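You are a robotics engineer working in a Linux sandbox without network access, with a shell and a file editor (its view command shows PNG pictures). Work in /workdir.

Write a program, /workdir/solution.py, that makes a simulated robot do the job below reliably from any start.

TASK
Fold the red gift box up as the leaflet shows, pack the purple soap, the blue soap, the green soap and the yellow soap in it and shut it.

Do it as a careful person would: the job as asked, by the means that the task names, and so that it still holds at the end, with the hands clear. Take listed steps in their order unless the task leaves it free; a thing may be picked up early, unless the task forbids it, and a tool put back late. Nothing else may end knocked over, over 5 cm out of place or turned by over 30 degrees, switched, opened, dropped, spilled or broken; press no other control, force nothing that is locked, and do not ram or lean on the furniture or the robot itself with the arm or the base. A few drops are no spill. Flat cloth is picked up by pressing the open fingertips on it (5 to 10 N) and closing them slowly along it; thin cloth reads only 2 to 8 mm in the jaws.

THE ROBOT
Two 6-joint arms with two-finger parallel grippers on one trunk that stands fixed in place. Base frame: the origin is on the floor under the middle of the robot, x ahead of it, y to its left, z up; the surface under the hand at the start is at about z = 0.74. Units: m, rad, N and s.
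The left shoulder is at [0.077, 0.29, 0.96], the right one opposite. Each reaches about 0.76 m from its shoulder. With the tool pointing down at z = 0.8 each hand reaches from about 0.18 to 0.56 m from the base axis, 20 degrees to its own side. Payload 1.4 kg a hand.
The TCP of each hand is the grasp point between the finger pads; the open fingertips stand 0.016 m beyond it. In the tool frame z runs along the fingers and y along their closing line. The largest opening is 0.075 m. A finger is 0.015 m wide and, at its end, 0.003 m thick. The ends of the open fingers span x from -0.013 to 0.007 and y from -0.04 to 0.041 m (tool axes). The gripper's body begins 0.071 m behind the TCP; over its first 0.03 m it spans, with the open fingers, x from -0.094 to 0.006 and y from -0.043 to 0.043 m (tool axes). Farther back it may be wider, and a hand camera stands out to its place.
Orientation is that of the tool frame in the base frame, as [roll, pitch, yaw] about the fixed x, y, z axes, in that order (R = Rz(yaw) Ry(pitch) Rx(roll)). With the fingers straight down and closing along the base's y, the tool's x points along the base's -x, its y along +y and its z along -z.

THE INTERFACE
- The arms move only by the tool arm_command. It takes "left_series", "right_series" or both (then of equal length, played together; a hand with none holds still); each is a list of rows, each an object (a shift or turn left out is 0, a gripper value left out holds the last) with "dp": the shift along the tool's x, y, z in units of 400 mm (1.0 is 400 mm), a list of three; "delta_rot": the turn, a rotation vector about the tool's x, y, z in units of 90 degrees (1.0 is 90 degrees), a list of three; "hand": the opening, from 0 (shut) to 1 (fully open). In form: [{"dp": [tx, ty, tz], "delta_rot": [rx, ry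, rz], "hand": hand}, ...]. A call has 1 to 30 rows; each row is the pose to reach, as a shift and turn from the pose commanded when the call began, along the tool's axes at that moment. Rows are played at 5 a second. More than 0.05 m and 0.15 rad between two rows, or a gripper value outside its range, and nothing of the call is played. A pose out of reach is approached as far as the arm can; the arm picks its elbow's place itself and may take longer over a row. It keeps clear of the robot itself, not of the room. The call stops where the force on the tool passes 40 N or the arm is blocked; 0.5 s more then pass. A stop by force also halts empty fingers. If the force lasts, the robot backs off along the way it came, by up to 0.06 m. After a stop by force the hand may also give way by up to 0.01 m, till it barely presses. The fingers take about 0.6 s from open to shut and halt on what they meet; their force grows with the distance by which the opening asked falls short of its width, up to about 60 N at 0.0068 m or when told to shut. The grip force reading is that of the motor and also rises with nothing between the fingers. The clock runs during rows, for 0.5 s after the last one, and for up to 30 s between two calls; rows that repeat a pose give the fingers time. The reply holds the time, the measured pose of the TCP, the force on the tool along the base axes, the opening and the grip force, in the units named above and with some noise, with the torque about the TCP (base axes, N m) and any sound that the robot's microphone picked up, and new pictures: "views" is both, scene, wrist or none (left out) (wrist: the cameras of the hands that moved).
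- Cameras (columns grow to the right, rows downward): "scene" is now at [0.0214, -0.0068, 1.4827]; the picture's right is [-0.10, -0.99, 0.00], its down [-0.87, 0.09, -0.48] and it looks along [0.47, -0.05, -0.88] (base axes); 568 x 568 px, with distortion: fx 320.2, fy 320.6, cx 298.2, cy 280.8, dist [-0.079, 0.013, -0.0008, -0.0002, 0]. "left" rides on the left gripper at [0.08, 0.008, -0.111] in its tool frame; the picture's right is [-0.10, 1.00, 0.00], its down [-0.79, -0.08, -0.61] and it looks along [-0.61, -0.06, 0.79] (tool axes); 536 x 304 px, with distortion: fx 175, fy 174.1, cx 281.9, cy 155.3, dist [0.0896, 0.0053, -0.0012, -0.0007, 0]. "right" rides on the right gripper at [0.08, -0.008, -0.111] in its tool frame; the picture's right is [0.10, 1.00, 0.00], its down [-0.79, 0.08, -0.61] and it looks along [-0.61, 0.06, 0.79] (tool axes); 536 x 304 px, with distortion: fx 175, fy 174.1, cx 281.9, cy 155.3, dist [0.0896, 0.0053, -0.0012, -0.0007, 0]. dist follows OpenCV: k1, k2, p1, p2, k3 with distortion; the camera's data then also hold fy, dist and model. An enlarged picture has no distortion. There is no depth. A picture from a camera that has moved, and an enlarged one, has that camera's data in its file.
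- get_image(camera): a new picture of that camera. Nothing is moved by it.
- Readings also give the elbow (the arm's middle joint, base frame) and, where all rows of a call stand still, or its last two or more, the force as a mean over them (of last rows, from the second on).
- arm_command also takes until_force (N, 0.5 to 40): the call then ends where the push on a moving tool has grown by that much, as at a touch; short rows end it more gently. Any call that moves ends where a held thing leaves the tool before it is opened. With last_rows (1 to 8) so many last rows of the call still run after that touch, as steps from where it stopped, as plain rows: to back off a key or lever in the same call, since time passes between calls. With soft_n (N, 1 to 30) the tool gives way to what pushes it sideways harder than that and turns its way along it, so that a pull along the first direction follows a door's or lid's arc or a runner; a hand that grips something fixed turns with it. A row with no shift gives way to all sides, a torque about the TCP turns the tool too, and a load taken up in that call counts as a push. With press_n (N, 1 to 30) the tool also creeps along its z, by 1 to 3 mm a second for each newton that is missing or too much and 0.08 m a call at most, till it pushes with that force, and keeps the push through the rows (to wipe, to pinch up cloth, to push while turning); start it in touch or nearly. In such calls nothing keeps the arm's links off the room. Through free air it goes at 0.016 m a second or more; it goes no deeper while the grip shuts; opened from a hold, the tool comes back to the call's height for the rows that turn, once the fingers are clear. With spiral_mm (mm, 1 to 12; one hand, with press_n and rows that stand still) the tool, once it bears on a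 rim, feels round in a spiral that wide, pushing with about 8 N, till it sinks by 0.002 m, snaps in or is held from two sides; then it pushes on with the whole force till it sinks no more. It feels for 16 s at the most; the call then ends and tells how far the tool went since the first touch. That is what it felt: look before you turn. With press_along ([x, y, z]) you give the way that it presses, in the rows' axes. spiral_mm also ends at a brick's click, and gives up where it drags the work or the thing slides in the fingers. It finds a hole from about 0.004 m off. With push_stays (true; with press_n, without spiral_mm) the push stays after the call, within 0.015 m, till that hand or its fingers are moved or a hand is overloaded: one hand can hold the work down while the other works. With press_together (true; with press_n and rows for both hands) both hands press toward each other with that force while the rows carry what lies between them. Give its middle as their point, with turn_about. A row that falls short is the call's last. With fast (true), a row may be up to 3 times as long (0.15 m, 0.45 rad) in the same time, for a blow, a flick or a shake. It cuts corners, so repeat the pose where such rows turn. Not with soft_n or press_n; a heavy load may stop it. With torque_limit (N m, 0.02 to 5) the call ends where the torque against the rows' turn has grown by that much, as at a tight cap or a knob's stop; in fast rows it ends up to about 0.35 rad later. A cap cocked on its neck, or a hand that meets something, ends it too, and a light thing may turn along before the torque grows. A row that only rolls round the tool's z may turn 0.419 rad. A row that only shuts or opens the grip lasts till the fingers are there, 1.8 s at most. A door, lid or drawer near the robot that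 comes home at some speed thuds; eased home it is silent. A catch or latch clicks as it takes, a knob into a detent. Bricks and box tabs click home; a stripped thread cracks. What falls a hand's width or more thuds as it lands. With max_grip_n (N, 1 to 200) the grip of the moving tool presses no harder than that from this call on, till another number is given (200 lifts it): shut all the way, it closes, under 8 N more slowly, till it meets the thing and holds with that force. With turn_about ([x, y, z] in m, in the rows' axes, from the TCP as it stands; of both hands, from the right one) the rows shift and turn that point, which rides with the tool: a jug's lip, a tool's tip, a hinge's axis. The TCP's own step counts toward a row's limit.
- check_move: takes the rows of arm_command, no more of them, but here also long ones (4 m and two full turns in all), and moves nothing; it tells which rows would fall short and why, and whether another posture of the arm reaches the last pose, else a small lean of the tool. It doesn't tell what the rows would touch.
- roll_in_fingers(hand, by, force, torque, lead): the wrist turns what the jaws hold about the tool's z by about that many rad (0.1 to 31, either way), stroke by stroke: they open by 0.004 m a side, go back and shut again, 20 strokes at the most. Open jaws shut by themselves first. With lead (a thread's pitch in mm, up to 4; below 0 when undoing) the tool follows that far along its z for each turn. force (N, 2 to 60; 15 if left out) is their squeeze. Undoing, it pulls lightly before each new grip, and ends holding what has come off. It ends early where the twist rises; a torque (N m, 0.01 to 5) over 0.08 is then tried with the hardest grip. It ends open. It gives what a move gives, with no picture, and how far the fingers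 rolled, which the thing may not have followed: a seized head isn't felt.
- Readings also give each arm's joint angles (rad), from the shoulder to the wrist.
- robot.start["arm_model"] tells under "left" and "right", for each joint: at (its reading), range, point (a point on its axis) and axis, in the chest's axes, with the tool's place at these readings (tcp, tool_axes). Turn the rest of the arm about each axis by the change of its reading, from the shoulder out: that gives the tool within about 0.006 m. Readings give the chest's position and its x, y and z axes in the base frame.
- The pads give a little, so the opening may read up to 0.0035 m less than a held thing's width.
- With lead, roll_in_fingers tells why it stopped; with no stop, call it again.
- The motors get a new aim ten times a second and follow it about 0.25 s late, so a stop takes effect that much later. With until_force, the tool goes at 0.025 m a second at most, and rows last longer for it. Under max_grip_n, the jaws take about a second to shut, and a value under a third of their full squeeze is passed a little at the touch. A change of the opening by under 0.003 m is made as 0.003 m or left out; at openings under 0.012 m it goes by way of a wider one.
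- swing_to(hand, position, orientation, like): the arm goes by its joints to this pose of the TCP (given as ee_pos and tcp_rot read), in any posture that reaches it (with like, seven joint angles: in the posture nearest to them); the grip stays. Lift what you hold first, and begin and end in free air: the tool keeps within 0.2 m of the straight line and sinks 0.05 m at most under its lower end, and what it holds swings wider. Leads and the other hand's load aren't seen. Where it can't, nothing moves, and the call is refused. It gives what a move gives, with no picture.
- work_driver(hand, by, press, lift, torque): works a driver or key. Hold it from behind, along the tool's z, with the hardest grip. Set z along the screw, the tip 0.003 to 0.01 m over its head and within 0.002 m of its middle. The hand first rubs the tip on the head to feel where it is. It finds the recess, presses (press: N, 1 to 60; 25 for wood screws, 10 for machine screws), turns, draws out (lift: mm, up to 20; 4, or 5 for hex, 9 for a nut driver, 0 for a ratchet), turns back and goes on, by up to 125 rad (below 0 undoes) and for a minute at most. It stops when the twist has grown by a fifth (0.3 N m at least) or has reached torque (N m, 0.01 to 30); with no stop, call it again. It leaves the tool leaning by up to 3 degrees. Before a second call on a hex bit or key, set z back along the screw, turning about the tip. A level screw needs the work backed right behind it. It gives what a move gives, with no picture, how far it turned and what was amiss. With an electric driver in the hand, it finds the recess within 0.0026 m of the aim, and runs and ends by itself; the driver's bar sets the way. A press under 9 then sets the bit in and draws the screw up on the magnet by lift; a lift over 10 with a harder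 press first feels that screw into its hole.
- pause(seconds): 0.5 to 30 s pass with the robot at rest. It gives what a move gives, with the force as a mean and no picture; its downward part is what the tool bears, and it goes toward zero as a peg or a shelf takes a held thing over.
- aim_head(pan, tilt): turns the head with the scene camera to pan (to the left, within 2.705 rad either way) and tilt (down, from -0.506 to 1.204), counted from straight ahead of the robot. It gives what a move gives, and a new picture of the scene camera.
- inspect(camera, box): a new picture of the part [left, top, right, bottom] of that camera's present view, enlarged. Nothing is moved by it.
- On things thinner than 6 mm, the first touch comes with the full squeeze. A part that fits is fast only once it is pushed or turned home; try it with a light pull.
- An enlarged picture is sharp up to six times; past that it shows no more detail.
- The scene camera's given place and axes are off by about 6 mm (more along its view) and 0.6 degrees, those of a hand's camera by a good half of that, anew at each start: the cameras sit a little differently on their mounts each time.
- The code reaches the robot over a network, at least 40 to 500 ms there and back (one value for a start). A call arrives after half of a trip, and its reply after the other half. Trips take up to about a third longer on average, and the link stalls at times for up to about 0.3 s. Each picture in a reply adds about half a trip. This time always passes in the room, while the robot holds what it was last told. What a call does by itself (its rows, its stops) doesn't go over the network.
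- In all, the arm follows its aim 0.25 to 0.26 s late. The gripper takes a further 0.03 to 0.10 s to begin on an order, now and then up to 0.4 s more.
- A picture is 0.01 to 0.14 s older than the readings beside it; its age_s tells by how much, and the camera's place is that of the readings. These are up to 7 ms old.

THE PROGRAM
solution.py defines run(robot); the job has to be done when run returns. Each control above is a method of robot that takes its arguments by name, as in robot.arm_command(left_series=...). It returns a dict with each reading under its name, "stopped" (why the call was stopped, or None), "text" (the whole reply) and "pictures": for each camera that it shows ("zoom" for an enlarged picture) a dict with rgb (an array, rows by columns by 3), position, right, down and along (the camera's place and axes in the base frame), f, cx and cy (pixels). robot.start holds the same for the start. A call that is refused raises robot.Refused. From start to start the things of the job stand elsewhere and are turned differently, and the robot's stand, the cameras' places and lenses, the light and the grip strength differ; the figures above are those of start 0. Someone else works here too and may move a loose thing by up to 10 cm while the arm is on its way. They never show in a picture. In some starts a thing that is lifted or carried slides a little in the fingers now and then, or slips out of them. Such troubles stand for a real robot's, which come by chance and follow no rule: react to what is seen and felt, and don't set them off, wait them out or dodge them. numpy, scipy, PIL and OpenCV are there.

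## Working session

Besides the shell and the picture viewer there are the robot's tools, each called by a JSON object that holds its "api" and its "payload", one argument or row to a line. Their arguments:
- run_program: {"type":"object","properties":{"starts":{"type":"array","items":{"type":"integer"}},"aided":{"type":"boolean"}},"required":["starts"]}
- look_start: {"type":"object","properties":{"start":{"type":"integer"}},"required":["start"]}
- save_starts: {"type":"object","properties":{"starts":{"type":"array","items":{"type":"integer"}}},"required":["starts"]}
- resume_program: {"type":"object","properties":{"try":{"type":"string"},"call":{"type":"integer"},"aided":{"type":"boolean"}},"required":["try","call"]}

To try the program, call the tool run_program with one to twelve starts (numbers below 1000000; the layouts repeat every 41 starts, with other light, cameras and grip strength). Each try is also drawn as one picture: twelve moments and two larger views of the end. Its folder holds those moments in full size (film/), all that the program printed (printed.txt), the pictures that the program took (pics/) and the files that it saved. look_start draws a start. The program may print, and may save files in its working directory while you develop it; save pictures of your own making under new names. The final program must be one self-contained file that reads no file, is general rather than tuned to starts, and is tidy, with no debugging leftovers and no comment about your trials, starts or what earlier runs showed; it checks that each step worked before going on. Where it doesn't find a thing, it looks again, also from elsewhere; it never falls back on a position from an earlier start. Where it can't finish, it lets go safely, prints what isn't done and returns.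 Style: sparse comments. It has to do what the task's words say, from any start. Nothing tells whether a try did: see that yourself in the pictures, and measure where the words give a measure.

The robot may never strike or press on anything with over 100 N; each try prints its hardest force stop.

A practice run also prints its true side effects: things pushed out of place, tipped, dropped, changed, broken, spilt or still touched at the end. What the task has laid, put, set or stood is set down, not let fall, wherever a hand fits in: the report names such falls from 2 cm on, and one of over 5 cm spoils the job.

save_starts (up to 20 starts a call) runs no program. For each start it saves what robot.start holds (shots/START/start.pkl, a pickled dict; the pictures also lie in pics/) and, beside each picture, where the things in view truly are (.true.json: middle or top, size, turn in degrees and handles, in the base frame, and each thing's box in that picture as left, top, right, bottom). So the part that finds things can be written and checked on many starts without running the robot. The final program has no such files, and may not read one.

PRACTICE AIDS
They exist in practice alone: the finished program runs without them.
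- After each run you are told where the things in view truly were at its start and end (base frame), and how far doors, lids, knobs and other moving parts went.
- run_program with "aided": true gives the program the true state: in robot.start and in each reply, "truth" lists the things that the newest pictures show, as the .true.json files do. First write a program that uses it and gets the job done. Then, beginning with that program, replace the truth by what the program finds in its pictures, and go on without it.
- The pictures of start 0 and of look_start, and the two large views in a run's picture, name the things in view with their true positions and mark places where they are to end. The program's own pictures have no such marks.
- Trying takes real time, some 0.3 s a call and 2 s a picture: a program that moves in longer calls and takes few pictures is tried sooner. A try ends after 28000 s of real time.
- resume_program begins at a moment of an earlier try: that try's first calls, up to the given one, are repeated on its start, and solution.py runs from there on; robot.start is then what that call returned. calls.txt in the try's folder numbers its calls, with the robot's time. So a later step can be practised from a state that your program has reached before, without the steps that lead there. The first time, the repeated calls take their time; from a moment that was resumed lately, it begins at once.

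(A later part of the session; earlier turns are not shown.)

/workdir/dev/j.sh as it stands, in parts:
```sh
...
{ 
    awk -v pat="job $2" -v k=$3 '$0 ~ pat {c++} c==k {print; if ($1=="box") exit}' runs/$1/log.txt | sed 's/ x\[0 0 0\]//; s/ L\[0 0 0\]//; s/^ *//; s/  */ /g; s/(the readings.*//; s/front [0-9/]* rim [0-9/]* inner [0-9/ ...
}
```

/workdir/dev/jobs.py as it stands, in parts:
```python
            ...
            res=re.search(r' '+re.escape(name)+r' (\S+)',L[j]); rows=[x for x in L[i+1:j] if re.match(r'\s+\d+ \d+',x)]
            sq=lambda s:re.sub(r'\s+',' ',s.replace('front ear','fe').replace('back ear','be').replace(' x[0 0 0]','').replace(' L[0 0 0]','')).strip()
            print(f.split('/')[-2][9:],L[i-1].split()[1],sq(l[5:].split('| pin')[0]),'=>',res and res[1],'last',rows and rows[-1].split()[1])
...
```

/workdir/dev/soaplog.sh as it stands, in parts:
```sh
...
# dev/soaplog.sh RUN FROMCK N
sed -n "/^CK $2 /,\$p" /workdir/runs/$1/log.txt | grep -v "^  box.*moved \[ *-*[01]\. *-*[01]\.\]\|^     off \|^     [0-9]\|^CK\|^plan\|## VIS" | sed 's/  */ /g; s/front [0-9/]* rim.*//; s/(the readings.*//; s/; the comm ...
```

View /workdir/pics/m.png

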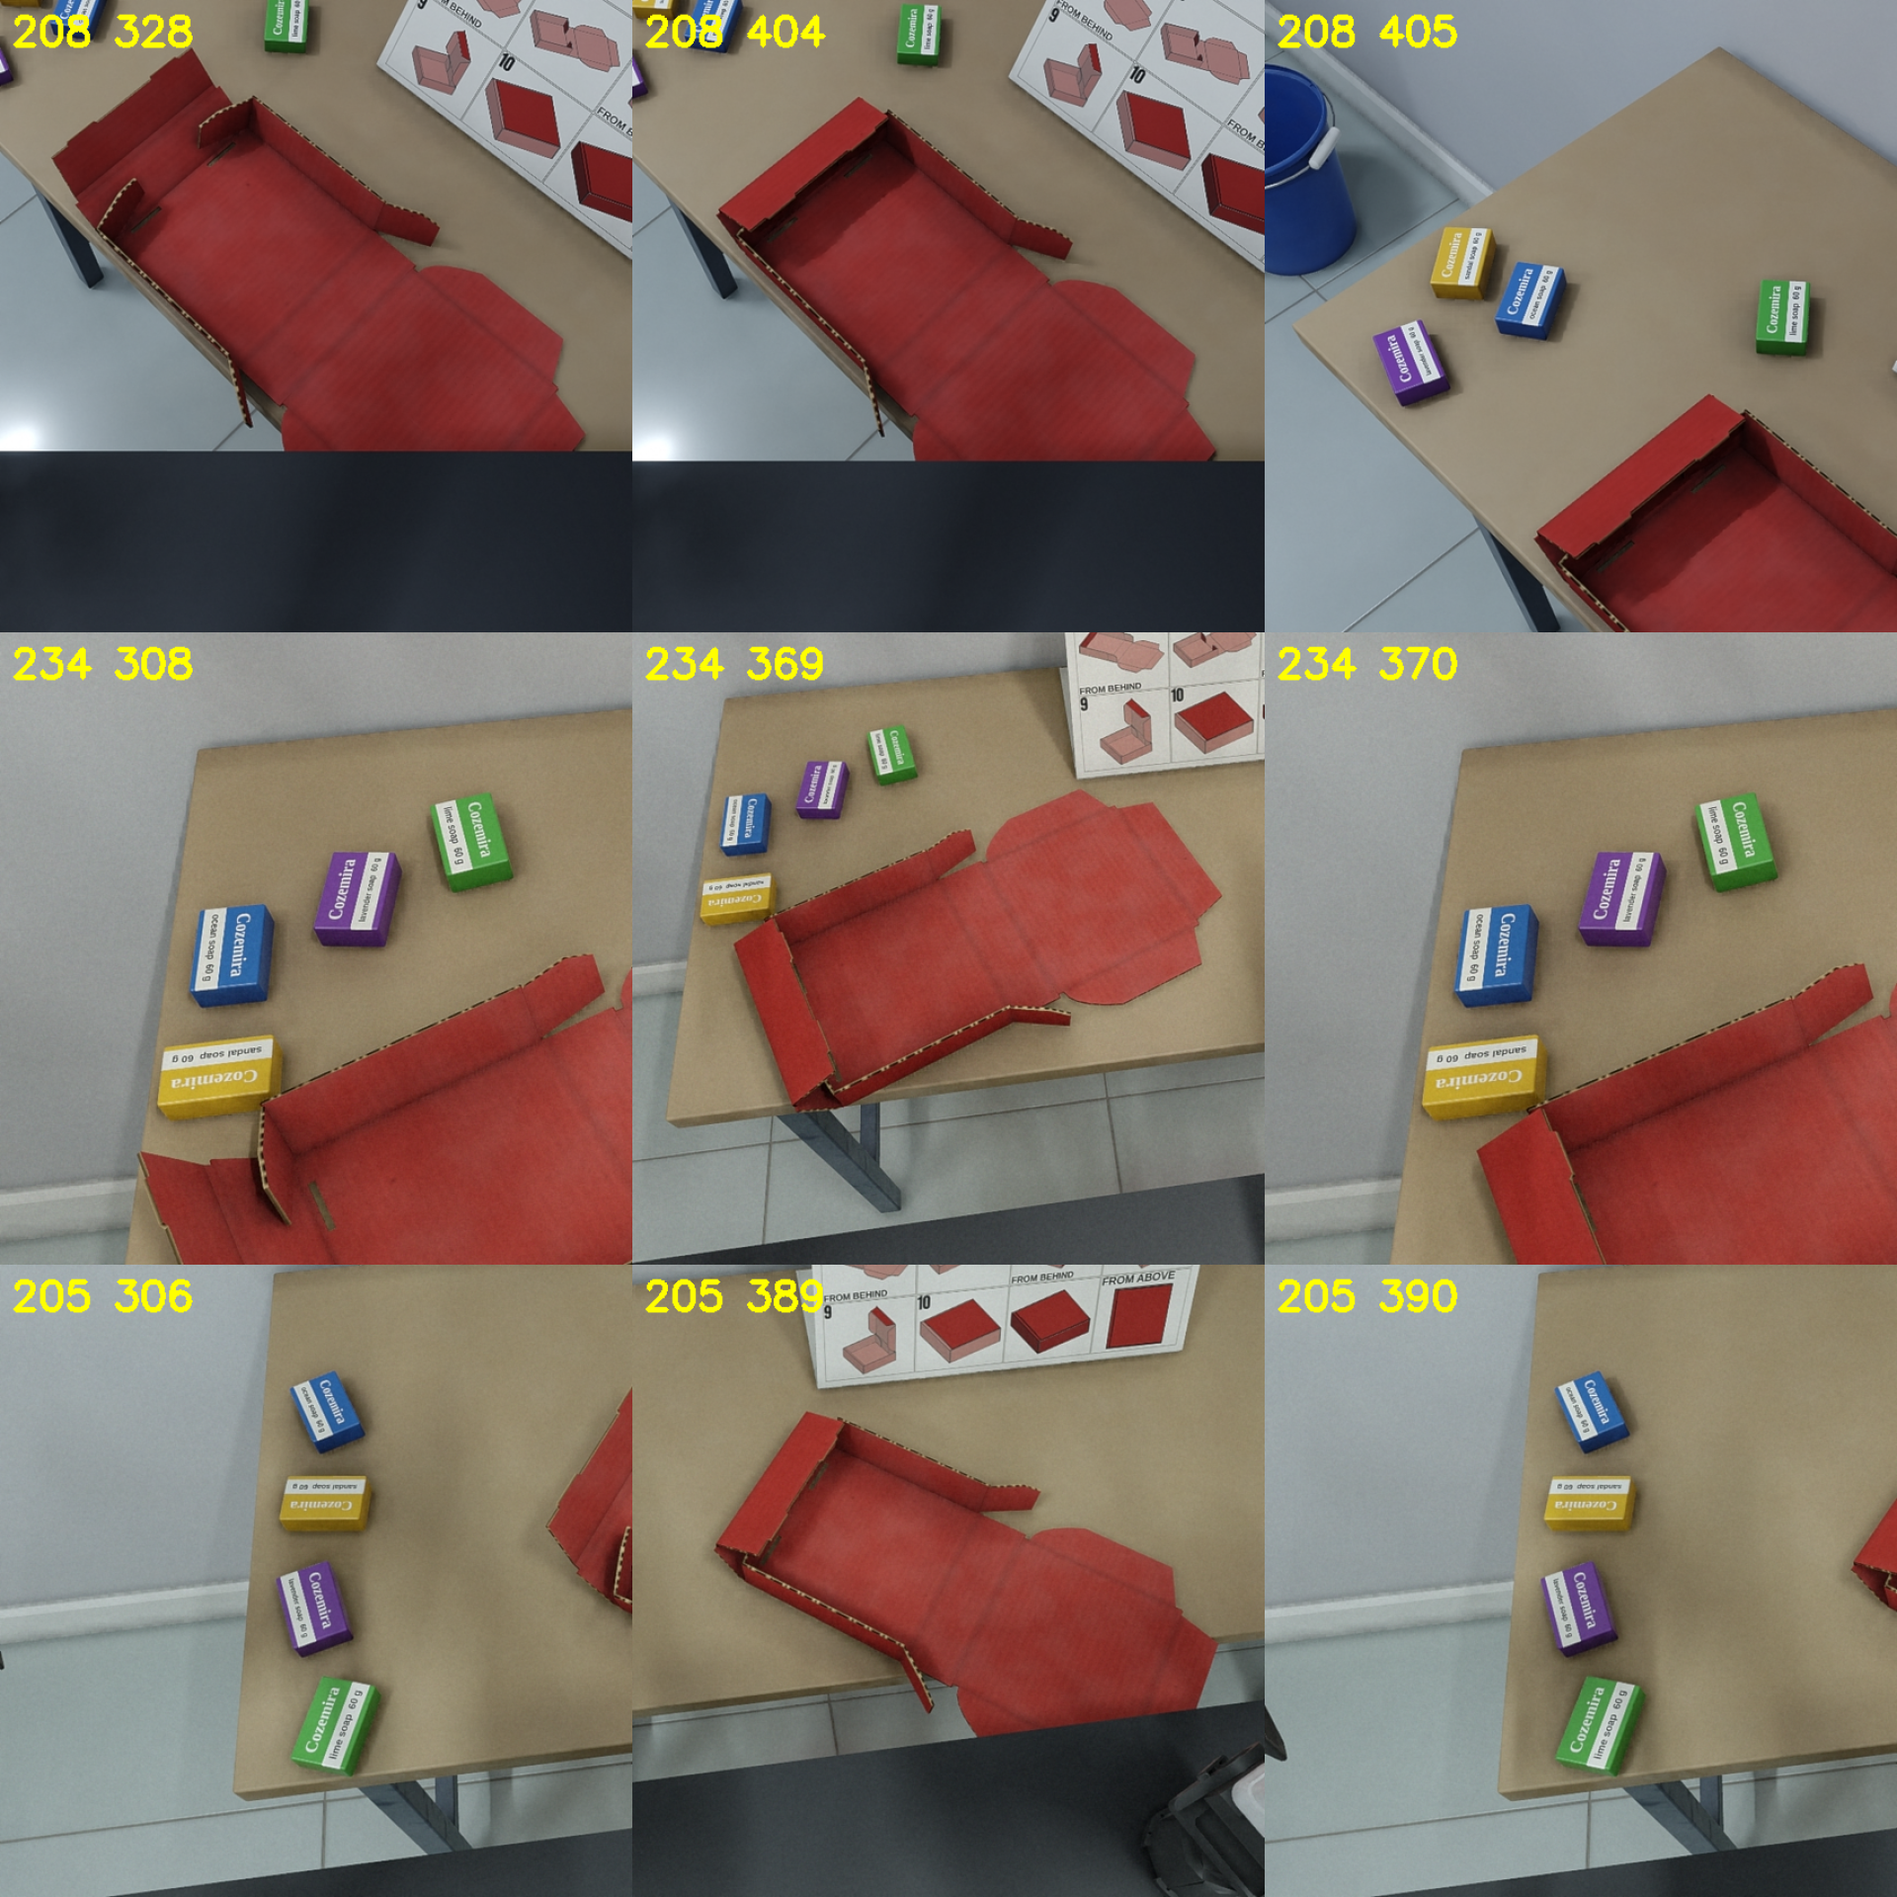

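```bash
cd /workdir; for r in 208 234 205 206 207 210 212 213 214 217 221 230; do echo == $r; awk '/job front (left|right)/{c++} c==2{if($0~/ 21  90,32/||$0~/latch/||$0~/heard/||$0~/ 8 press/||$1=="press"||$0~/stopped/||$0~/STOP/)print; if($1=="box")exit}' runs/104_start$r/log.txt | sed 's/ x\[0 0 0\]//; s/ L\[[-0-9 ]*\]//; s/^ *//; s/  */ /g; s/(the readings.*//; s/| e.*//; s/; the commanded.*//; s/ x \[.*//; s/stopped in row//' | cut -c1-100 | head -12; done 2>&1; sed -n '/^def back_off/,/^$/p;/    def back_off/,/^    def [a-z]*(/p' src/g_rig.py; sed -n '/    def travel/,/    def back_off/p' src/g_rig.py | head -70
```

```text
== 208
298 21 90,32,130 w30 g7 e[-2 11 4] x[-2 -1 -8] F[4 4 20] t-2 
299 21 90,32,130 w29 g3 e[-2 9 0] x[-1 -2 -8] F[-1 5 12] t-2 
! 300  7 (left hand): the held thing left the tool
303 32 latch 90,90,90 w12 g4 e[-4 2 0] F[1 0 7] t-2 
press right [-56. -84. 52.] z [ 0.26 -0.41 -0.88]
307 8 press w0 g38 e[4 0 -2] F[-2 -1 34] t-3
press right [-56. -88. 52.] z [ 0.26 -0.41 -0.88]
315 8 press w0 g38 e[3 2 -1] F[-2 -4 36] t-1
press right [-56. -80. 52.] z [ 0.26 -0.41 -0.88]
323 8 press w0 g38 e[1 2 -3] F[-1 -2 33] t-1
press right [-56. -92. 52.] z [ 0.26 -0.41 -0.88]
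331 8 press w0 g38 e[2 1 -6] F[0 -4 33] t-0
== 234
! 283  2 (left hand): the held thing left the tool
286 21 90,32,130 w27 g2 e[0 5 1] x[0 0 -8] F[-1 4 7] t2 
! 287  11 (left hand): the held thing left the tool
290 32 latch 90,90,90 w10 g6 e[0 -2 3] F[-2 0 5] t2 
press right [ 71. -84. 51.] z [-0.31 -0.15 -0.94]
press right [ 71. -88. 51.] z [-0.31 -0.15 -0.94]
press right [ 71. -80. 51.] z [-0.31 -0.15 -0.94]
press right [ 71. -92. 51.] z [-0.31 -0.15 -0.94]
press right [ 71. -84. 51.] z [-0.31 -0.15 -0.94]
press right [ 71. -76. 51.] z [-0.31 -0.15 -0.94]
== 205
279 21 90,32,130 w29 g3 e[-5 7 1] x[-1 -2 -7] F[2 6 11] t-1 
280 32 latch 90,90,90 w13 g5 e[-4 1 4] F[-1 -1 8] t-1 
press right [-72. -84. 52.] z [ 0.25 -0.4 -0.88]
! 284  1 (left hand): the held thing left the tool
289 8 press w0 g46 e[6 -2 2] F[-4 -2 37] t-7
press right [-72. -88. 52.] z [ 0.25 -0.4 -0.88]
297 8 press w0 g46 e[2 -4 -2] F[-3 -3 34] t-2
! 299  6 (left hand): the held thing left the tool
press right [-72. -80. 52.] z [ 0.25 -0.4 -0.88]
308 8 press w0 g45 e[1 -5 -2] F[1 -1 32] t-1
! 309  7 (left hand): the held thing left the tool
! 315  5 (left hand): the held thing left the tool
== 206
259 21 90,32,130 w28 g3 e[-6 7 3] x[-2 -1 -8] F[0 6 12] t1 
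260 21 90,32,130 w28 g3 e[-5 4 1] x[-1 -2 -8] F[-2 5 7] t1 
! 261  4 (left hand): the held thing left the tool
! 264  5 (left hand): the held thing left the tool
267 32 latch 90,90,90 w10 g4 e[-5 -2 3] F[-1 -1 6] t1 
press right [-62. -84. 53.] z [ 0.22 -0.45 -0.87]
271 8 press w0 g38 e[-1 42 -41] F[2 -2 6] t-2
press right [-62. -88. 53.] z [ 0.22 -0.45 -0.87]
276 8 press w0 g38 e[0 2 -5] F[0 4 36] t-0
! 277 heard: click, click
== 207
244 21 90,32,130 w28 g3 e[-4 8 1] x[-2 -1 -8] F[1 5 11] t-2 
! 245  7 (left hand): the held thing left the tool
! 246 stopped (left hand): the held thing left the tool
! 247 stopped (left hand): the held thing left the tool
! 248  3 (left hand): the held thing left the tool
251 32 latch 90,90,90 w11 g4 e[-5 -2 2] F[0 0 7] t-2 
press right [-72. -84. 52.] z [ 0.25 -0.4 -0.88]
255 8 press w0 g40 e[3 5 -5] F[-1 0 30] t-1
! 257 heard: click, click
== 210
258 21 90,32,130 w28 g2 e[-2 7 1] x[-2 -1 -8] F[4 4 10] t-1 
259 32 latch 90,90,90 w13 g5 e[-1 1 3] F[4 -2 7] t-1 
press right [-79. -84. 52.] z [ 0.15 -0.17 -0.97]
! 260  16 (left hand): the held thing left the tool
! 263  4 (left hand): the held thing left the tool
269 8 press w0 g38 e[4 1 -3] F[-2 -1 32] t-3
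! 272 heard: click, click
== 212
301 21 90,32,130 w28 g3 e[-3 6 0] x[1 -2 -1] F[2 6 6] t-1 
! 302  8 (left hand): the held thing left the tool
305 32 latch 90,90,90 w11 g4 e[-4 -1 0] F[-1 0 6] t-1 
press right [-72. -84. 52.] z [ 0.25 -0.4 -0.88]
309 8 press w0 g39 e[4 1 -1] F[-2 1 32] t-2
! 311 heard: click, click
== 213
310 21 90,32,130 w28 g2 e[-5 0 1] x[0 -1 -2] F[0 5 6] t-1 
311 32 latch 90,90,90 w12 g2 e[-4 2 -1] F[0 -1 4] t-1 
press right [-70. -84. 51.] z [ 0.23 -0.12 -0.97]
315 8 press w0 g41 e[2 4 -1] F[1 0 30] t-0
! 316 heard: click, click
== 214
262 21 90,32,130 w28 g3 e[-2 5 1] x[-1 -1 -6] F[-1 5 7] t1 
! 263  11 (left hand): the held thing left the tool
266 32 latch 90,90,90 w12 g4 e[-1 1 2] F[1 -1 4] t1 
press right [-70. -84. 51.] z [ 0.23 -0.12 -0.97]
! 269  2 (left hand): the held thing left the tool
273 8 press w0 g38 e[3 5 -1] F[0 0 31] t-1
! 275 heard: click, click
== 217
235 21 90,32,130 w29 g3 e[-6 -5 -6] x[-1 -4 -6] F[3 4 4] t-2 
! 236  10 (left hand): the held thing left the tool
239 32 latch 90,90,90 w12 g3 e[-1 0 -2] F[2 -2 3] t-2 
press right [-72. -84. 52.] z [ 0.25 -0.4 -0.88]
243 8 press w0 g42 e[3 1 -3] F[-3 1 30] t-2
! 245 heard: click, click
== 221
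253 21 90,32,130 w28 g2 e[-4 1 1] x[0 -1 -2] F[0 5 4] t-2 
254 32 latch 90,90,90 w11 g4 e[-2 0 -1] F[2 0 4] t-2 
press right [-66. -84. 52.] z [ 0.26 -0.21 -0.94]
258 8 press w0 g37 e[3 2 -3] F[1 1 30] t1
! 259 heard: click, click
== 230
250 21 90,32,130 w29 g4 e[-6 1 1] x[1 -6 -5] F[-3 9 6] t-1 
251 32 latch 90,90,90 w12 g5 e[-5 1 0] F[1 0 3] t-1 
press right [-69. -84. 53.] z [ 0.17 -0.46 -0.87]
! 252  4 (left hand): the held thing left the tool
258 8 press w0 g38 e[1 5 -5] F[-2 1 33] t-1
! 259 heard: click, click
    def back_off(self, *hands):
        """Lets go and lifts the hands straight up from wherever they have got to."""
        for hand in hands:
            T = self.where(hand)
            opening = min(JAWS, self.width(hand) + 0.012) if self.width(hand) > 0.002 else 0
            self.play({hand: [(T, opening)] * 3 + [shifted(backed(T, d), 2 * d * UP) for d in (0.005, 0.012, 0.02)]},
                      max_grip_n=200)
    def travel(self, hand, T, opening=None):
        """Goes to T by a clear way, and notes how far the arm sags there."""
        opening = self.opening[hand] if opening is None else opening
        arm, other = self.arm[hand], self.body(OTHER[hand])
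        widest, ends = max(opening, self.width(hand)), (self.aim(hand), T)
        things = (self.box.blocks() if self.box else []) + self.room.soap_blocks()

        def spare(q):
            P = spheres(hand, q, widest)
            ahead = dot(P[:, N_HAND + 2] - P[:, -1], unit(P[:, -1] - [0.06, 0.3 * SIDE[hand], 0.96]))
            return np.minimum.reduce([self.room.clearance(P, None, [other]), 0.55 * off_things(P, things, False), ahead - 0.06])

        def shaft(T):
            """Postures straight up from T, as far as that gains room."""
            q = arm.solve(shifted(T, np.arange(0, 0.075, 0.01)[:, None] * UP))
            room = np.minimum(spare(q), 0.02)
            usable = np.cumprod((room > np.maximum.accumulate(room) - 0.001) & (leeway(arm.asked(q)) > 2))
            top = np.argmax((room - room[0] - 0.0003 * np.arange(len(q))) * usable)
            return list(q[np.unique([0, top // 2, top])])

        up, down = (shaft(T) if np.linalg.norm(gap(*ends)) > 0.06 else [arm.solve(T)] for T in ends)
        for margin in (0.02, 0.011, 0.005, 0.0):
            way = find_way(up[-1], down[-1], spare, margin, self.rng)
            if way:
                break
        else:
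            raise Failed(f"there is no clear way for the {hand} hand")
        way = up[:-1] + way + down[-2::-1]
        self.trim[hand] *= UP
        arrived = self.play({hand: [(pose, opening) for pose in poses_along(arm, way, 0.045)]})
        if arrived:
            self.trim[hand] = np.clip(self.trim[hand] + (T - self.where(hand))[:3, 3], -0.012, 0.012) * UP
        return arrived

    def stand_aside(self, *hands):
        """Takes the hands where they hide least of the work from the head's camera."""
        sights = np.concatenate([self.box.corners()] + [np.tile(T[:3, 3], (5, 1)) for T in self.room.soaps.values()])
        for hand in hands or sorted(SIDE, key=lambda hand: -self.where(hand)[2, 3]):
            way, reach, z = every(np.arange(-10, 100, 15) * DEG, (0.16, 0.22, 0.28), (0.95, 1.02, 1.09))
            out = np.c_[np.cos(way), SIDE[hand] * np.sin(way), 0 * way]
            poses = pose([0.06, 0.3 * SIDE[hand], 0] + out * reach[:, None] + UP * z[:, None], frame(-UP, -out))
            q = self.arm[hand].solve(poses)
            hides = [hidden(self.scene.T[:3, 3], sights, np.c_[P, RADII + 0.03]).mean() for P in spheres(hand, q, JAWS)]
            merit = self.merit(hand, poses, JAWS)
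            value = np.minimum(merit, 15) - 200 * (merit < 2) - 100 * np.array(hides) - 9 * (np.abs(way) < 0.3)
            best = np.argmax(value - 4 * np.abs(q - self.posture(hand)).max(1))
            if np.abs(q[best] - self.posture(hand)).max() > 0.1:
                self.travel(hand, poses[best])

    def back_off(self, *hands):
```

```bash
cd /workdir; f(){ sed 's/ x\[0 0 0\]//; s/^ *//; s/  */ /g; s/(the readings.*//; s/; the commanded.*//' | cut -c1-170; }; grep -n "290 32" runs/104_start234/log.txt | head -1; awk '/ 290 32 latch/{c=1} c{print; n++; if(n>14)exit}' runs/104_start234/log.txt | f; echo; sed -n 277,312p runs/104_start208/log.txt | f; grep -n "def astride" -A14 src/h_strokes.py; grep -n "def __init__" -A16 src/g_rig.py | head -40; sed -n 736,745p runs/104_start205/calls.txt; grep -n "def find_way" -A28 src/*.py | cut -c1-170
```

```text
197:     290 32 latch 90,90,90  w10 g6 e[0 -2 3] L[0 0 -3] x[0 0 0] F[-2 0 5] t2 | e[1 1 2] F[3 1 -1] t4
290 32 latch 90,90,90 w10 g6 e[0 -2 3] L[0 0 -3] F[-2 0 5] t2 | e[1 1 2] F[3 1 -1] t4
press right [ 71. -84. 51.] z [-0.31 -0.15 -0.94] x [ 0.42 -0.91 0.01]
292 2 w0 g46 e[2 -1 6] L[0 0 0] F[-3 -2 7] t1
293 2 w0 g46 e[1 0 6] L[0 0 0] F[6 5 11] t-4
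294 2 w0 g46 e[0 -4 6] L[0 0 0] F[7 5 16] t-9
295 2 w0 g46 e[-1 -6 6] L[0 0 0] F[4 3 19] t-14
press right [ 71. -88. 51.] z [-0.31 -0.15 -0.94] x [ 0.42 -0.91 0.01]
298 2 w0 g46 e[-1 -2 6] L[0 0 0] F[2 2 13] t-4
299 2 w0 g46 e[-2 -4 6] L[0 0 0] F[2 2 14] t-9
300 2 w0 g46 e[-2 -5 7] L[0 0 0] F[2 3 18] t-14
301 2 w0 g46 e[-4 -4 7] L[0 0 0] F[1 1 16] t-15
press right [ 71. -80. 51.] z [-0.31 -0.15 -0.94] x [ 0.42 -0.91 0.01]
304 2 w0 g46 e[0 -3 6] L[0 0 0] F[2 1 10] t-3
305 2 w0 g46 e[0 -6 6] L[0 0 0] F[1 0 12] t-8
306 2 w0 g46 e[-1 -6 5] L[0 0 0] F[7 4 15] t-13

box 434 95,285,3 moved [1. 1.] 0.4 err [0. 0.] 0.0 [0.01] front 51 rim 47 inner 63 side+ 85 fe+ 93 be+ -29 side- 84 fe- 77 be- -29
CK 435 before front t=2554 clock=959
job front left z [ 0. 0. -1.] x [1. 0. 0.] p [ 46. -92.] | pin [61. 43.] [ 0.59 -0.48 -0.66] from 51,47,63
439 4 51,47,63 w50 g0 e[0 -1 -1] L[0 0 0] F[0 0 1] t-2 | e[1 0 1] F[-2 1 10] t-1
440 7 68,47,63 w39 g0 e[1 4 2] L[0 1 0] F[-6 -4 2] t-1 | e[2 1 2] F[0 0 21] t-1
441 11 88,46,108 w38 g8 e[2 14 18] L[0 -4 -2] F[0 4 27] t-1 | e[1 1 2] F[0 0 20] t-1
442 11 88,46,108 w38 g8 e[6 15 13] L[0 -4 -2] x[1 -1 -8] F[-2 5 31] t-1 | e[2 1 2] F[0 0 23] t-1
443 11 88,46,108 w38 g7 e[6 15 13] L[0 -4 -2] x[1 -1 -8] F[-1 6 30] t-1 | e[2 1 2] F[0 -1 20] t-1
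444 11 88,46,108 w38 g7 e[6 15 13] L[0 -4 -2] x[1 -1 -8] F[-1 6 31] t-1 | e[3 2 2] F[0 -2 18] t-1
445 13 88,46,120 w37 g20 e[6 20 16] L[0 -4 -1] x[1 -1 -8] F[-5 8 34] t-1 | e[2 2 1] F[0 1 20] t-1
446 13 88,46,120 w37 g20 e[6 20 16] L[0 -4 -1] x[1 -1 -8] F[-4 8 33] t-1 | e[2 2 1] F[0 0 20] t-1
447 13 88,46,120 w37 g19 e[6 20 16] L[0 -4 -1] x[1 -1 -8] F[-3 8 33] t-1 | e[2 2 1] F[0 -2 20] t-1
448 13 88,46,120 w37 g19 e[6 20 16] L[0 -4 -1] x[1 -1 -8] F[-3 7 32] t-1 | e[2 3 1] F[0 -2 17] t-1
box 453 95,286,3 moved [ 0. -1.] 0.0 err [0. 0.] 0.0 [0.02] front 51 rim 48 inner 64 side+ 85 fe+ 93 be+ -29 side- 85 fe- 77 be- -28
CK 454 before front t=2612 clock=994
job front left z [-0.17 0. -0.98] x [ 1. 0. -0.2] p [ 46. -92.] | pin [36. 32.] [ 0.46 -0.44 -0.77] from 51,48,64
458 4 51,48,64 w49 g0 e[1 -2 1] L[0 0 0] F[-1 0 1] t1 | e[0 2 2] F[-2 2 11] t2
459 7 68,48,64 w40 g0 e[0 4 2] L[0 1 0] F[-2 -2 2] t-0 | e[2 3 2] F[-2 1 22] t2
460 11 88,46,108 w38 g8 e[3 14 16] L[0 -4 -2] F[2 5 31] t-0 | e[2 2 2] F[-3 -1 19] t2
461 11 88,46,108 w38 g8 e[6 15 12] L[0 -4 -2] x[-1 -1 -8] F[3 6 33] t-0 | e[1 2 2] F[-1 -1 20] t2
462 11 88,46,108 w38 g7 e[6 16 12] L[0 -4 -2] x[-1 -1 -8] F[0 4 34] t-0 | e[1 3 1] F[-1 -2 19] t2
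463 11 88,46,108 w38 g7 e[6 16 12] L[0 -4 -2] x[0 -1 -8] F[2 5 33] t-0 | e[1 3 1] F[0 -2 18] t2
! 464 stopped in row 2 (left hand): the force on the tool passed its limit at 40 N 
STOP 466 12 14 left e[2 20 15] L[[2.384499478747757, 2.6053225258339245, -1.8778862511435594]] F[2 0 1] q[ 0.51 0.6 1.79 0.61 1.41 -0.19] right e[3 3 2] L[[0.0, 0.0, -16.
## FAILED the box is not to be seen as it should stand
Traceback (most recent call last):
File "solution.py", line 2866, in run
try: MAIN(s); brief('DONE')
~~~~^^^
File "solution.py", line 2874, in <lambda>
CHUNK=99; LOOK_AWAY=False; WATCH=1; ALSO=[]; MAIN=lambda s:do_the_job(s)
~~~~~~~~~~^^^
File "solution.py", line 2682, in do_the_job
fold(rig, name, jobs, plan)
~~~~^^^^^^^^^^^^^^^^^^^^^^^
File "solution.py", line 2666, in fold
90:def astride(out, lean, tilt, flip):
91-    """A hand whose jaws close across a crease: its axes, the way to its outer finger, the way down its pads
92-    and the offset from the lowest corner of the fingertips to their middle."""
93-    lean = (lean + 0 * tilt)[:, None] * DEG
94-    down, across = -(UP * np.cos(lean) + out * np.sin(lean)), out * np.cos(lean) - UP * np.sin(lean)
95-    R = frame(down, flip[:, None] * np.cross(UP, out)) @ turn(tilt[:, None] * DEG * EY)
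96-    return R, across, down, -down * 0.007 * np.abs(np.sin(tilt * DEG))[:, None]
97-
98-
99-def finger_edges():
100-    up = np.arange(0, 67, 3.0)
101-    thick = np.interp(up, [0, 15, 30, 48, 66], [3, 6, 12, 20, 27])
102-    straight, slanted = 7 + up / 33, -7 - np.interp(up, [0, 15, 30, 66], [0, 14, 29, 62])
103-    return MM * np.concatenate([np.c_[x, y * thick, -up] for x, y in ((straight, 0), (straight, 1), (slanted, 0), (slanted, 0.8))])
104-
4:    def __init__(self, robot):
5-        self.robot, self.reply = robot, robot.start
6-        self.arm = {hand: Arm(hand, robot.start) for hand in SIDE}
7-        self.asked = {hand: self.arm[hand].read(robot.start) for hand in SIDE}
8-        self.opening = {hand: robot.start[hand + "_opening"] for hand in SIDE}
9-        self.trim = {hand: np.zeros(3) for hand in SIDE}
10-        self.room, self.box, self.clicks = Room(), None, 0
11-        self.white = {camera: white_of(picture) for camera, picture in robot.start["pictures"].items()}
12-        self.scene, self.skew, self.last_look = None, np.eye(4), None
13-        self.rng = np.random.default_rng(0)
14-        self.to_do = ["folding the box", "packing the soaps", "shutting the box"]
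15-
16-    def call(self, name, **arguments):
17-        reply = getattr(self.robot, name)(**arguments)
18-        if "left_ee_pos" in reply:
19-            self.reply = reply
20-        self.clicks += reply["text"].count("click")
736 1655.8 s arm_command
737 1663.2 s aim_head
src/d_room.py:67:def find_way(start, goal, spare, margin, rng):
src/d_room.py-68-    """A list of postures from start to goal between which nothing is in the way, or None."""
src/d_room.py-69-    ends, weights = np.array([start, goal]), np.array([1, 1, 0.7, 0.6, 0.5, 0.3])
src/d_room.py-70-    tight = spare(ends) - 0.001
src/d_room.py-71-
src/d_room.py-72-    def free(a, b):
src/d_room.py-73-        q = np.linspace(a, b, int(np.abs((b - a) * weights).max() / 0.02) + 2)
src/d_room.py-74-        needed = (tight + 3 * margin * np.abs((q[:, None] - ends) * weights).max(-1)).min(1)
src/d_room.py-75-        return (spare(q) > np.minimum(margin, needed)).all()
src/d_room.py-76-
src/d_room.py-77-    low = np.maximum(np.minimum(start, goal) - 0.7, LOW + 0.1)
src/d_room.py-78-    high = np.minimum(np.maximum(start, goal) + 0.7, HIGH - 0.1)
src/d_room.py-79-    low[2], low[4], high[4] = max(low[2], 0.6), max(low[4], 0.35), min(high[4], 2.8)
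src/d_room.py-80-    if free(start, goal):
src/d_room.py-81-        return [start, goal]
src/d_room.py-82-    trees = [[[start]], [[goal]]]
src/d_room.py-83-    for attempt in range(500):
src/d_room.py-84-        mine, theirs = trees[attempt % 2], trees[1 - attempt % 2]
src/d_room.py-85-        aim = rng.uniform(low, high)
src/d_room.py-86-        way = min(mine, key=lambda w: np.linalg.norm(w[-1] - aim))
src/d_room.py-87-        aim = way[-1] + (aim - way[-1]) * min(1, rng.uniform(0.2, 0.8) / np.linalg.norm(aim - way[-1]))
src/d_room.py-88-        if not free(way[-1], aim):
src/d_room.py-89-            continue
src/d_room.py-90-        mine.append(way + [aim])
src/d_room.py-91-        back = min(theirs, key=lambda w: np.linalg.norm(w[-1] - aim))
src/d_room.py-92-        if free(aim, back[-1]):
src/d_room.py-93-            way = (way + [aim] + back[::-1])[::-1 if attempt % 2 else 1]
src/d_room.py-94-            short = way[:1]
src/d_room.py-95-            while len(way) > 1:
```

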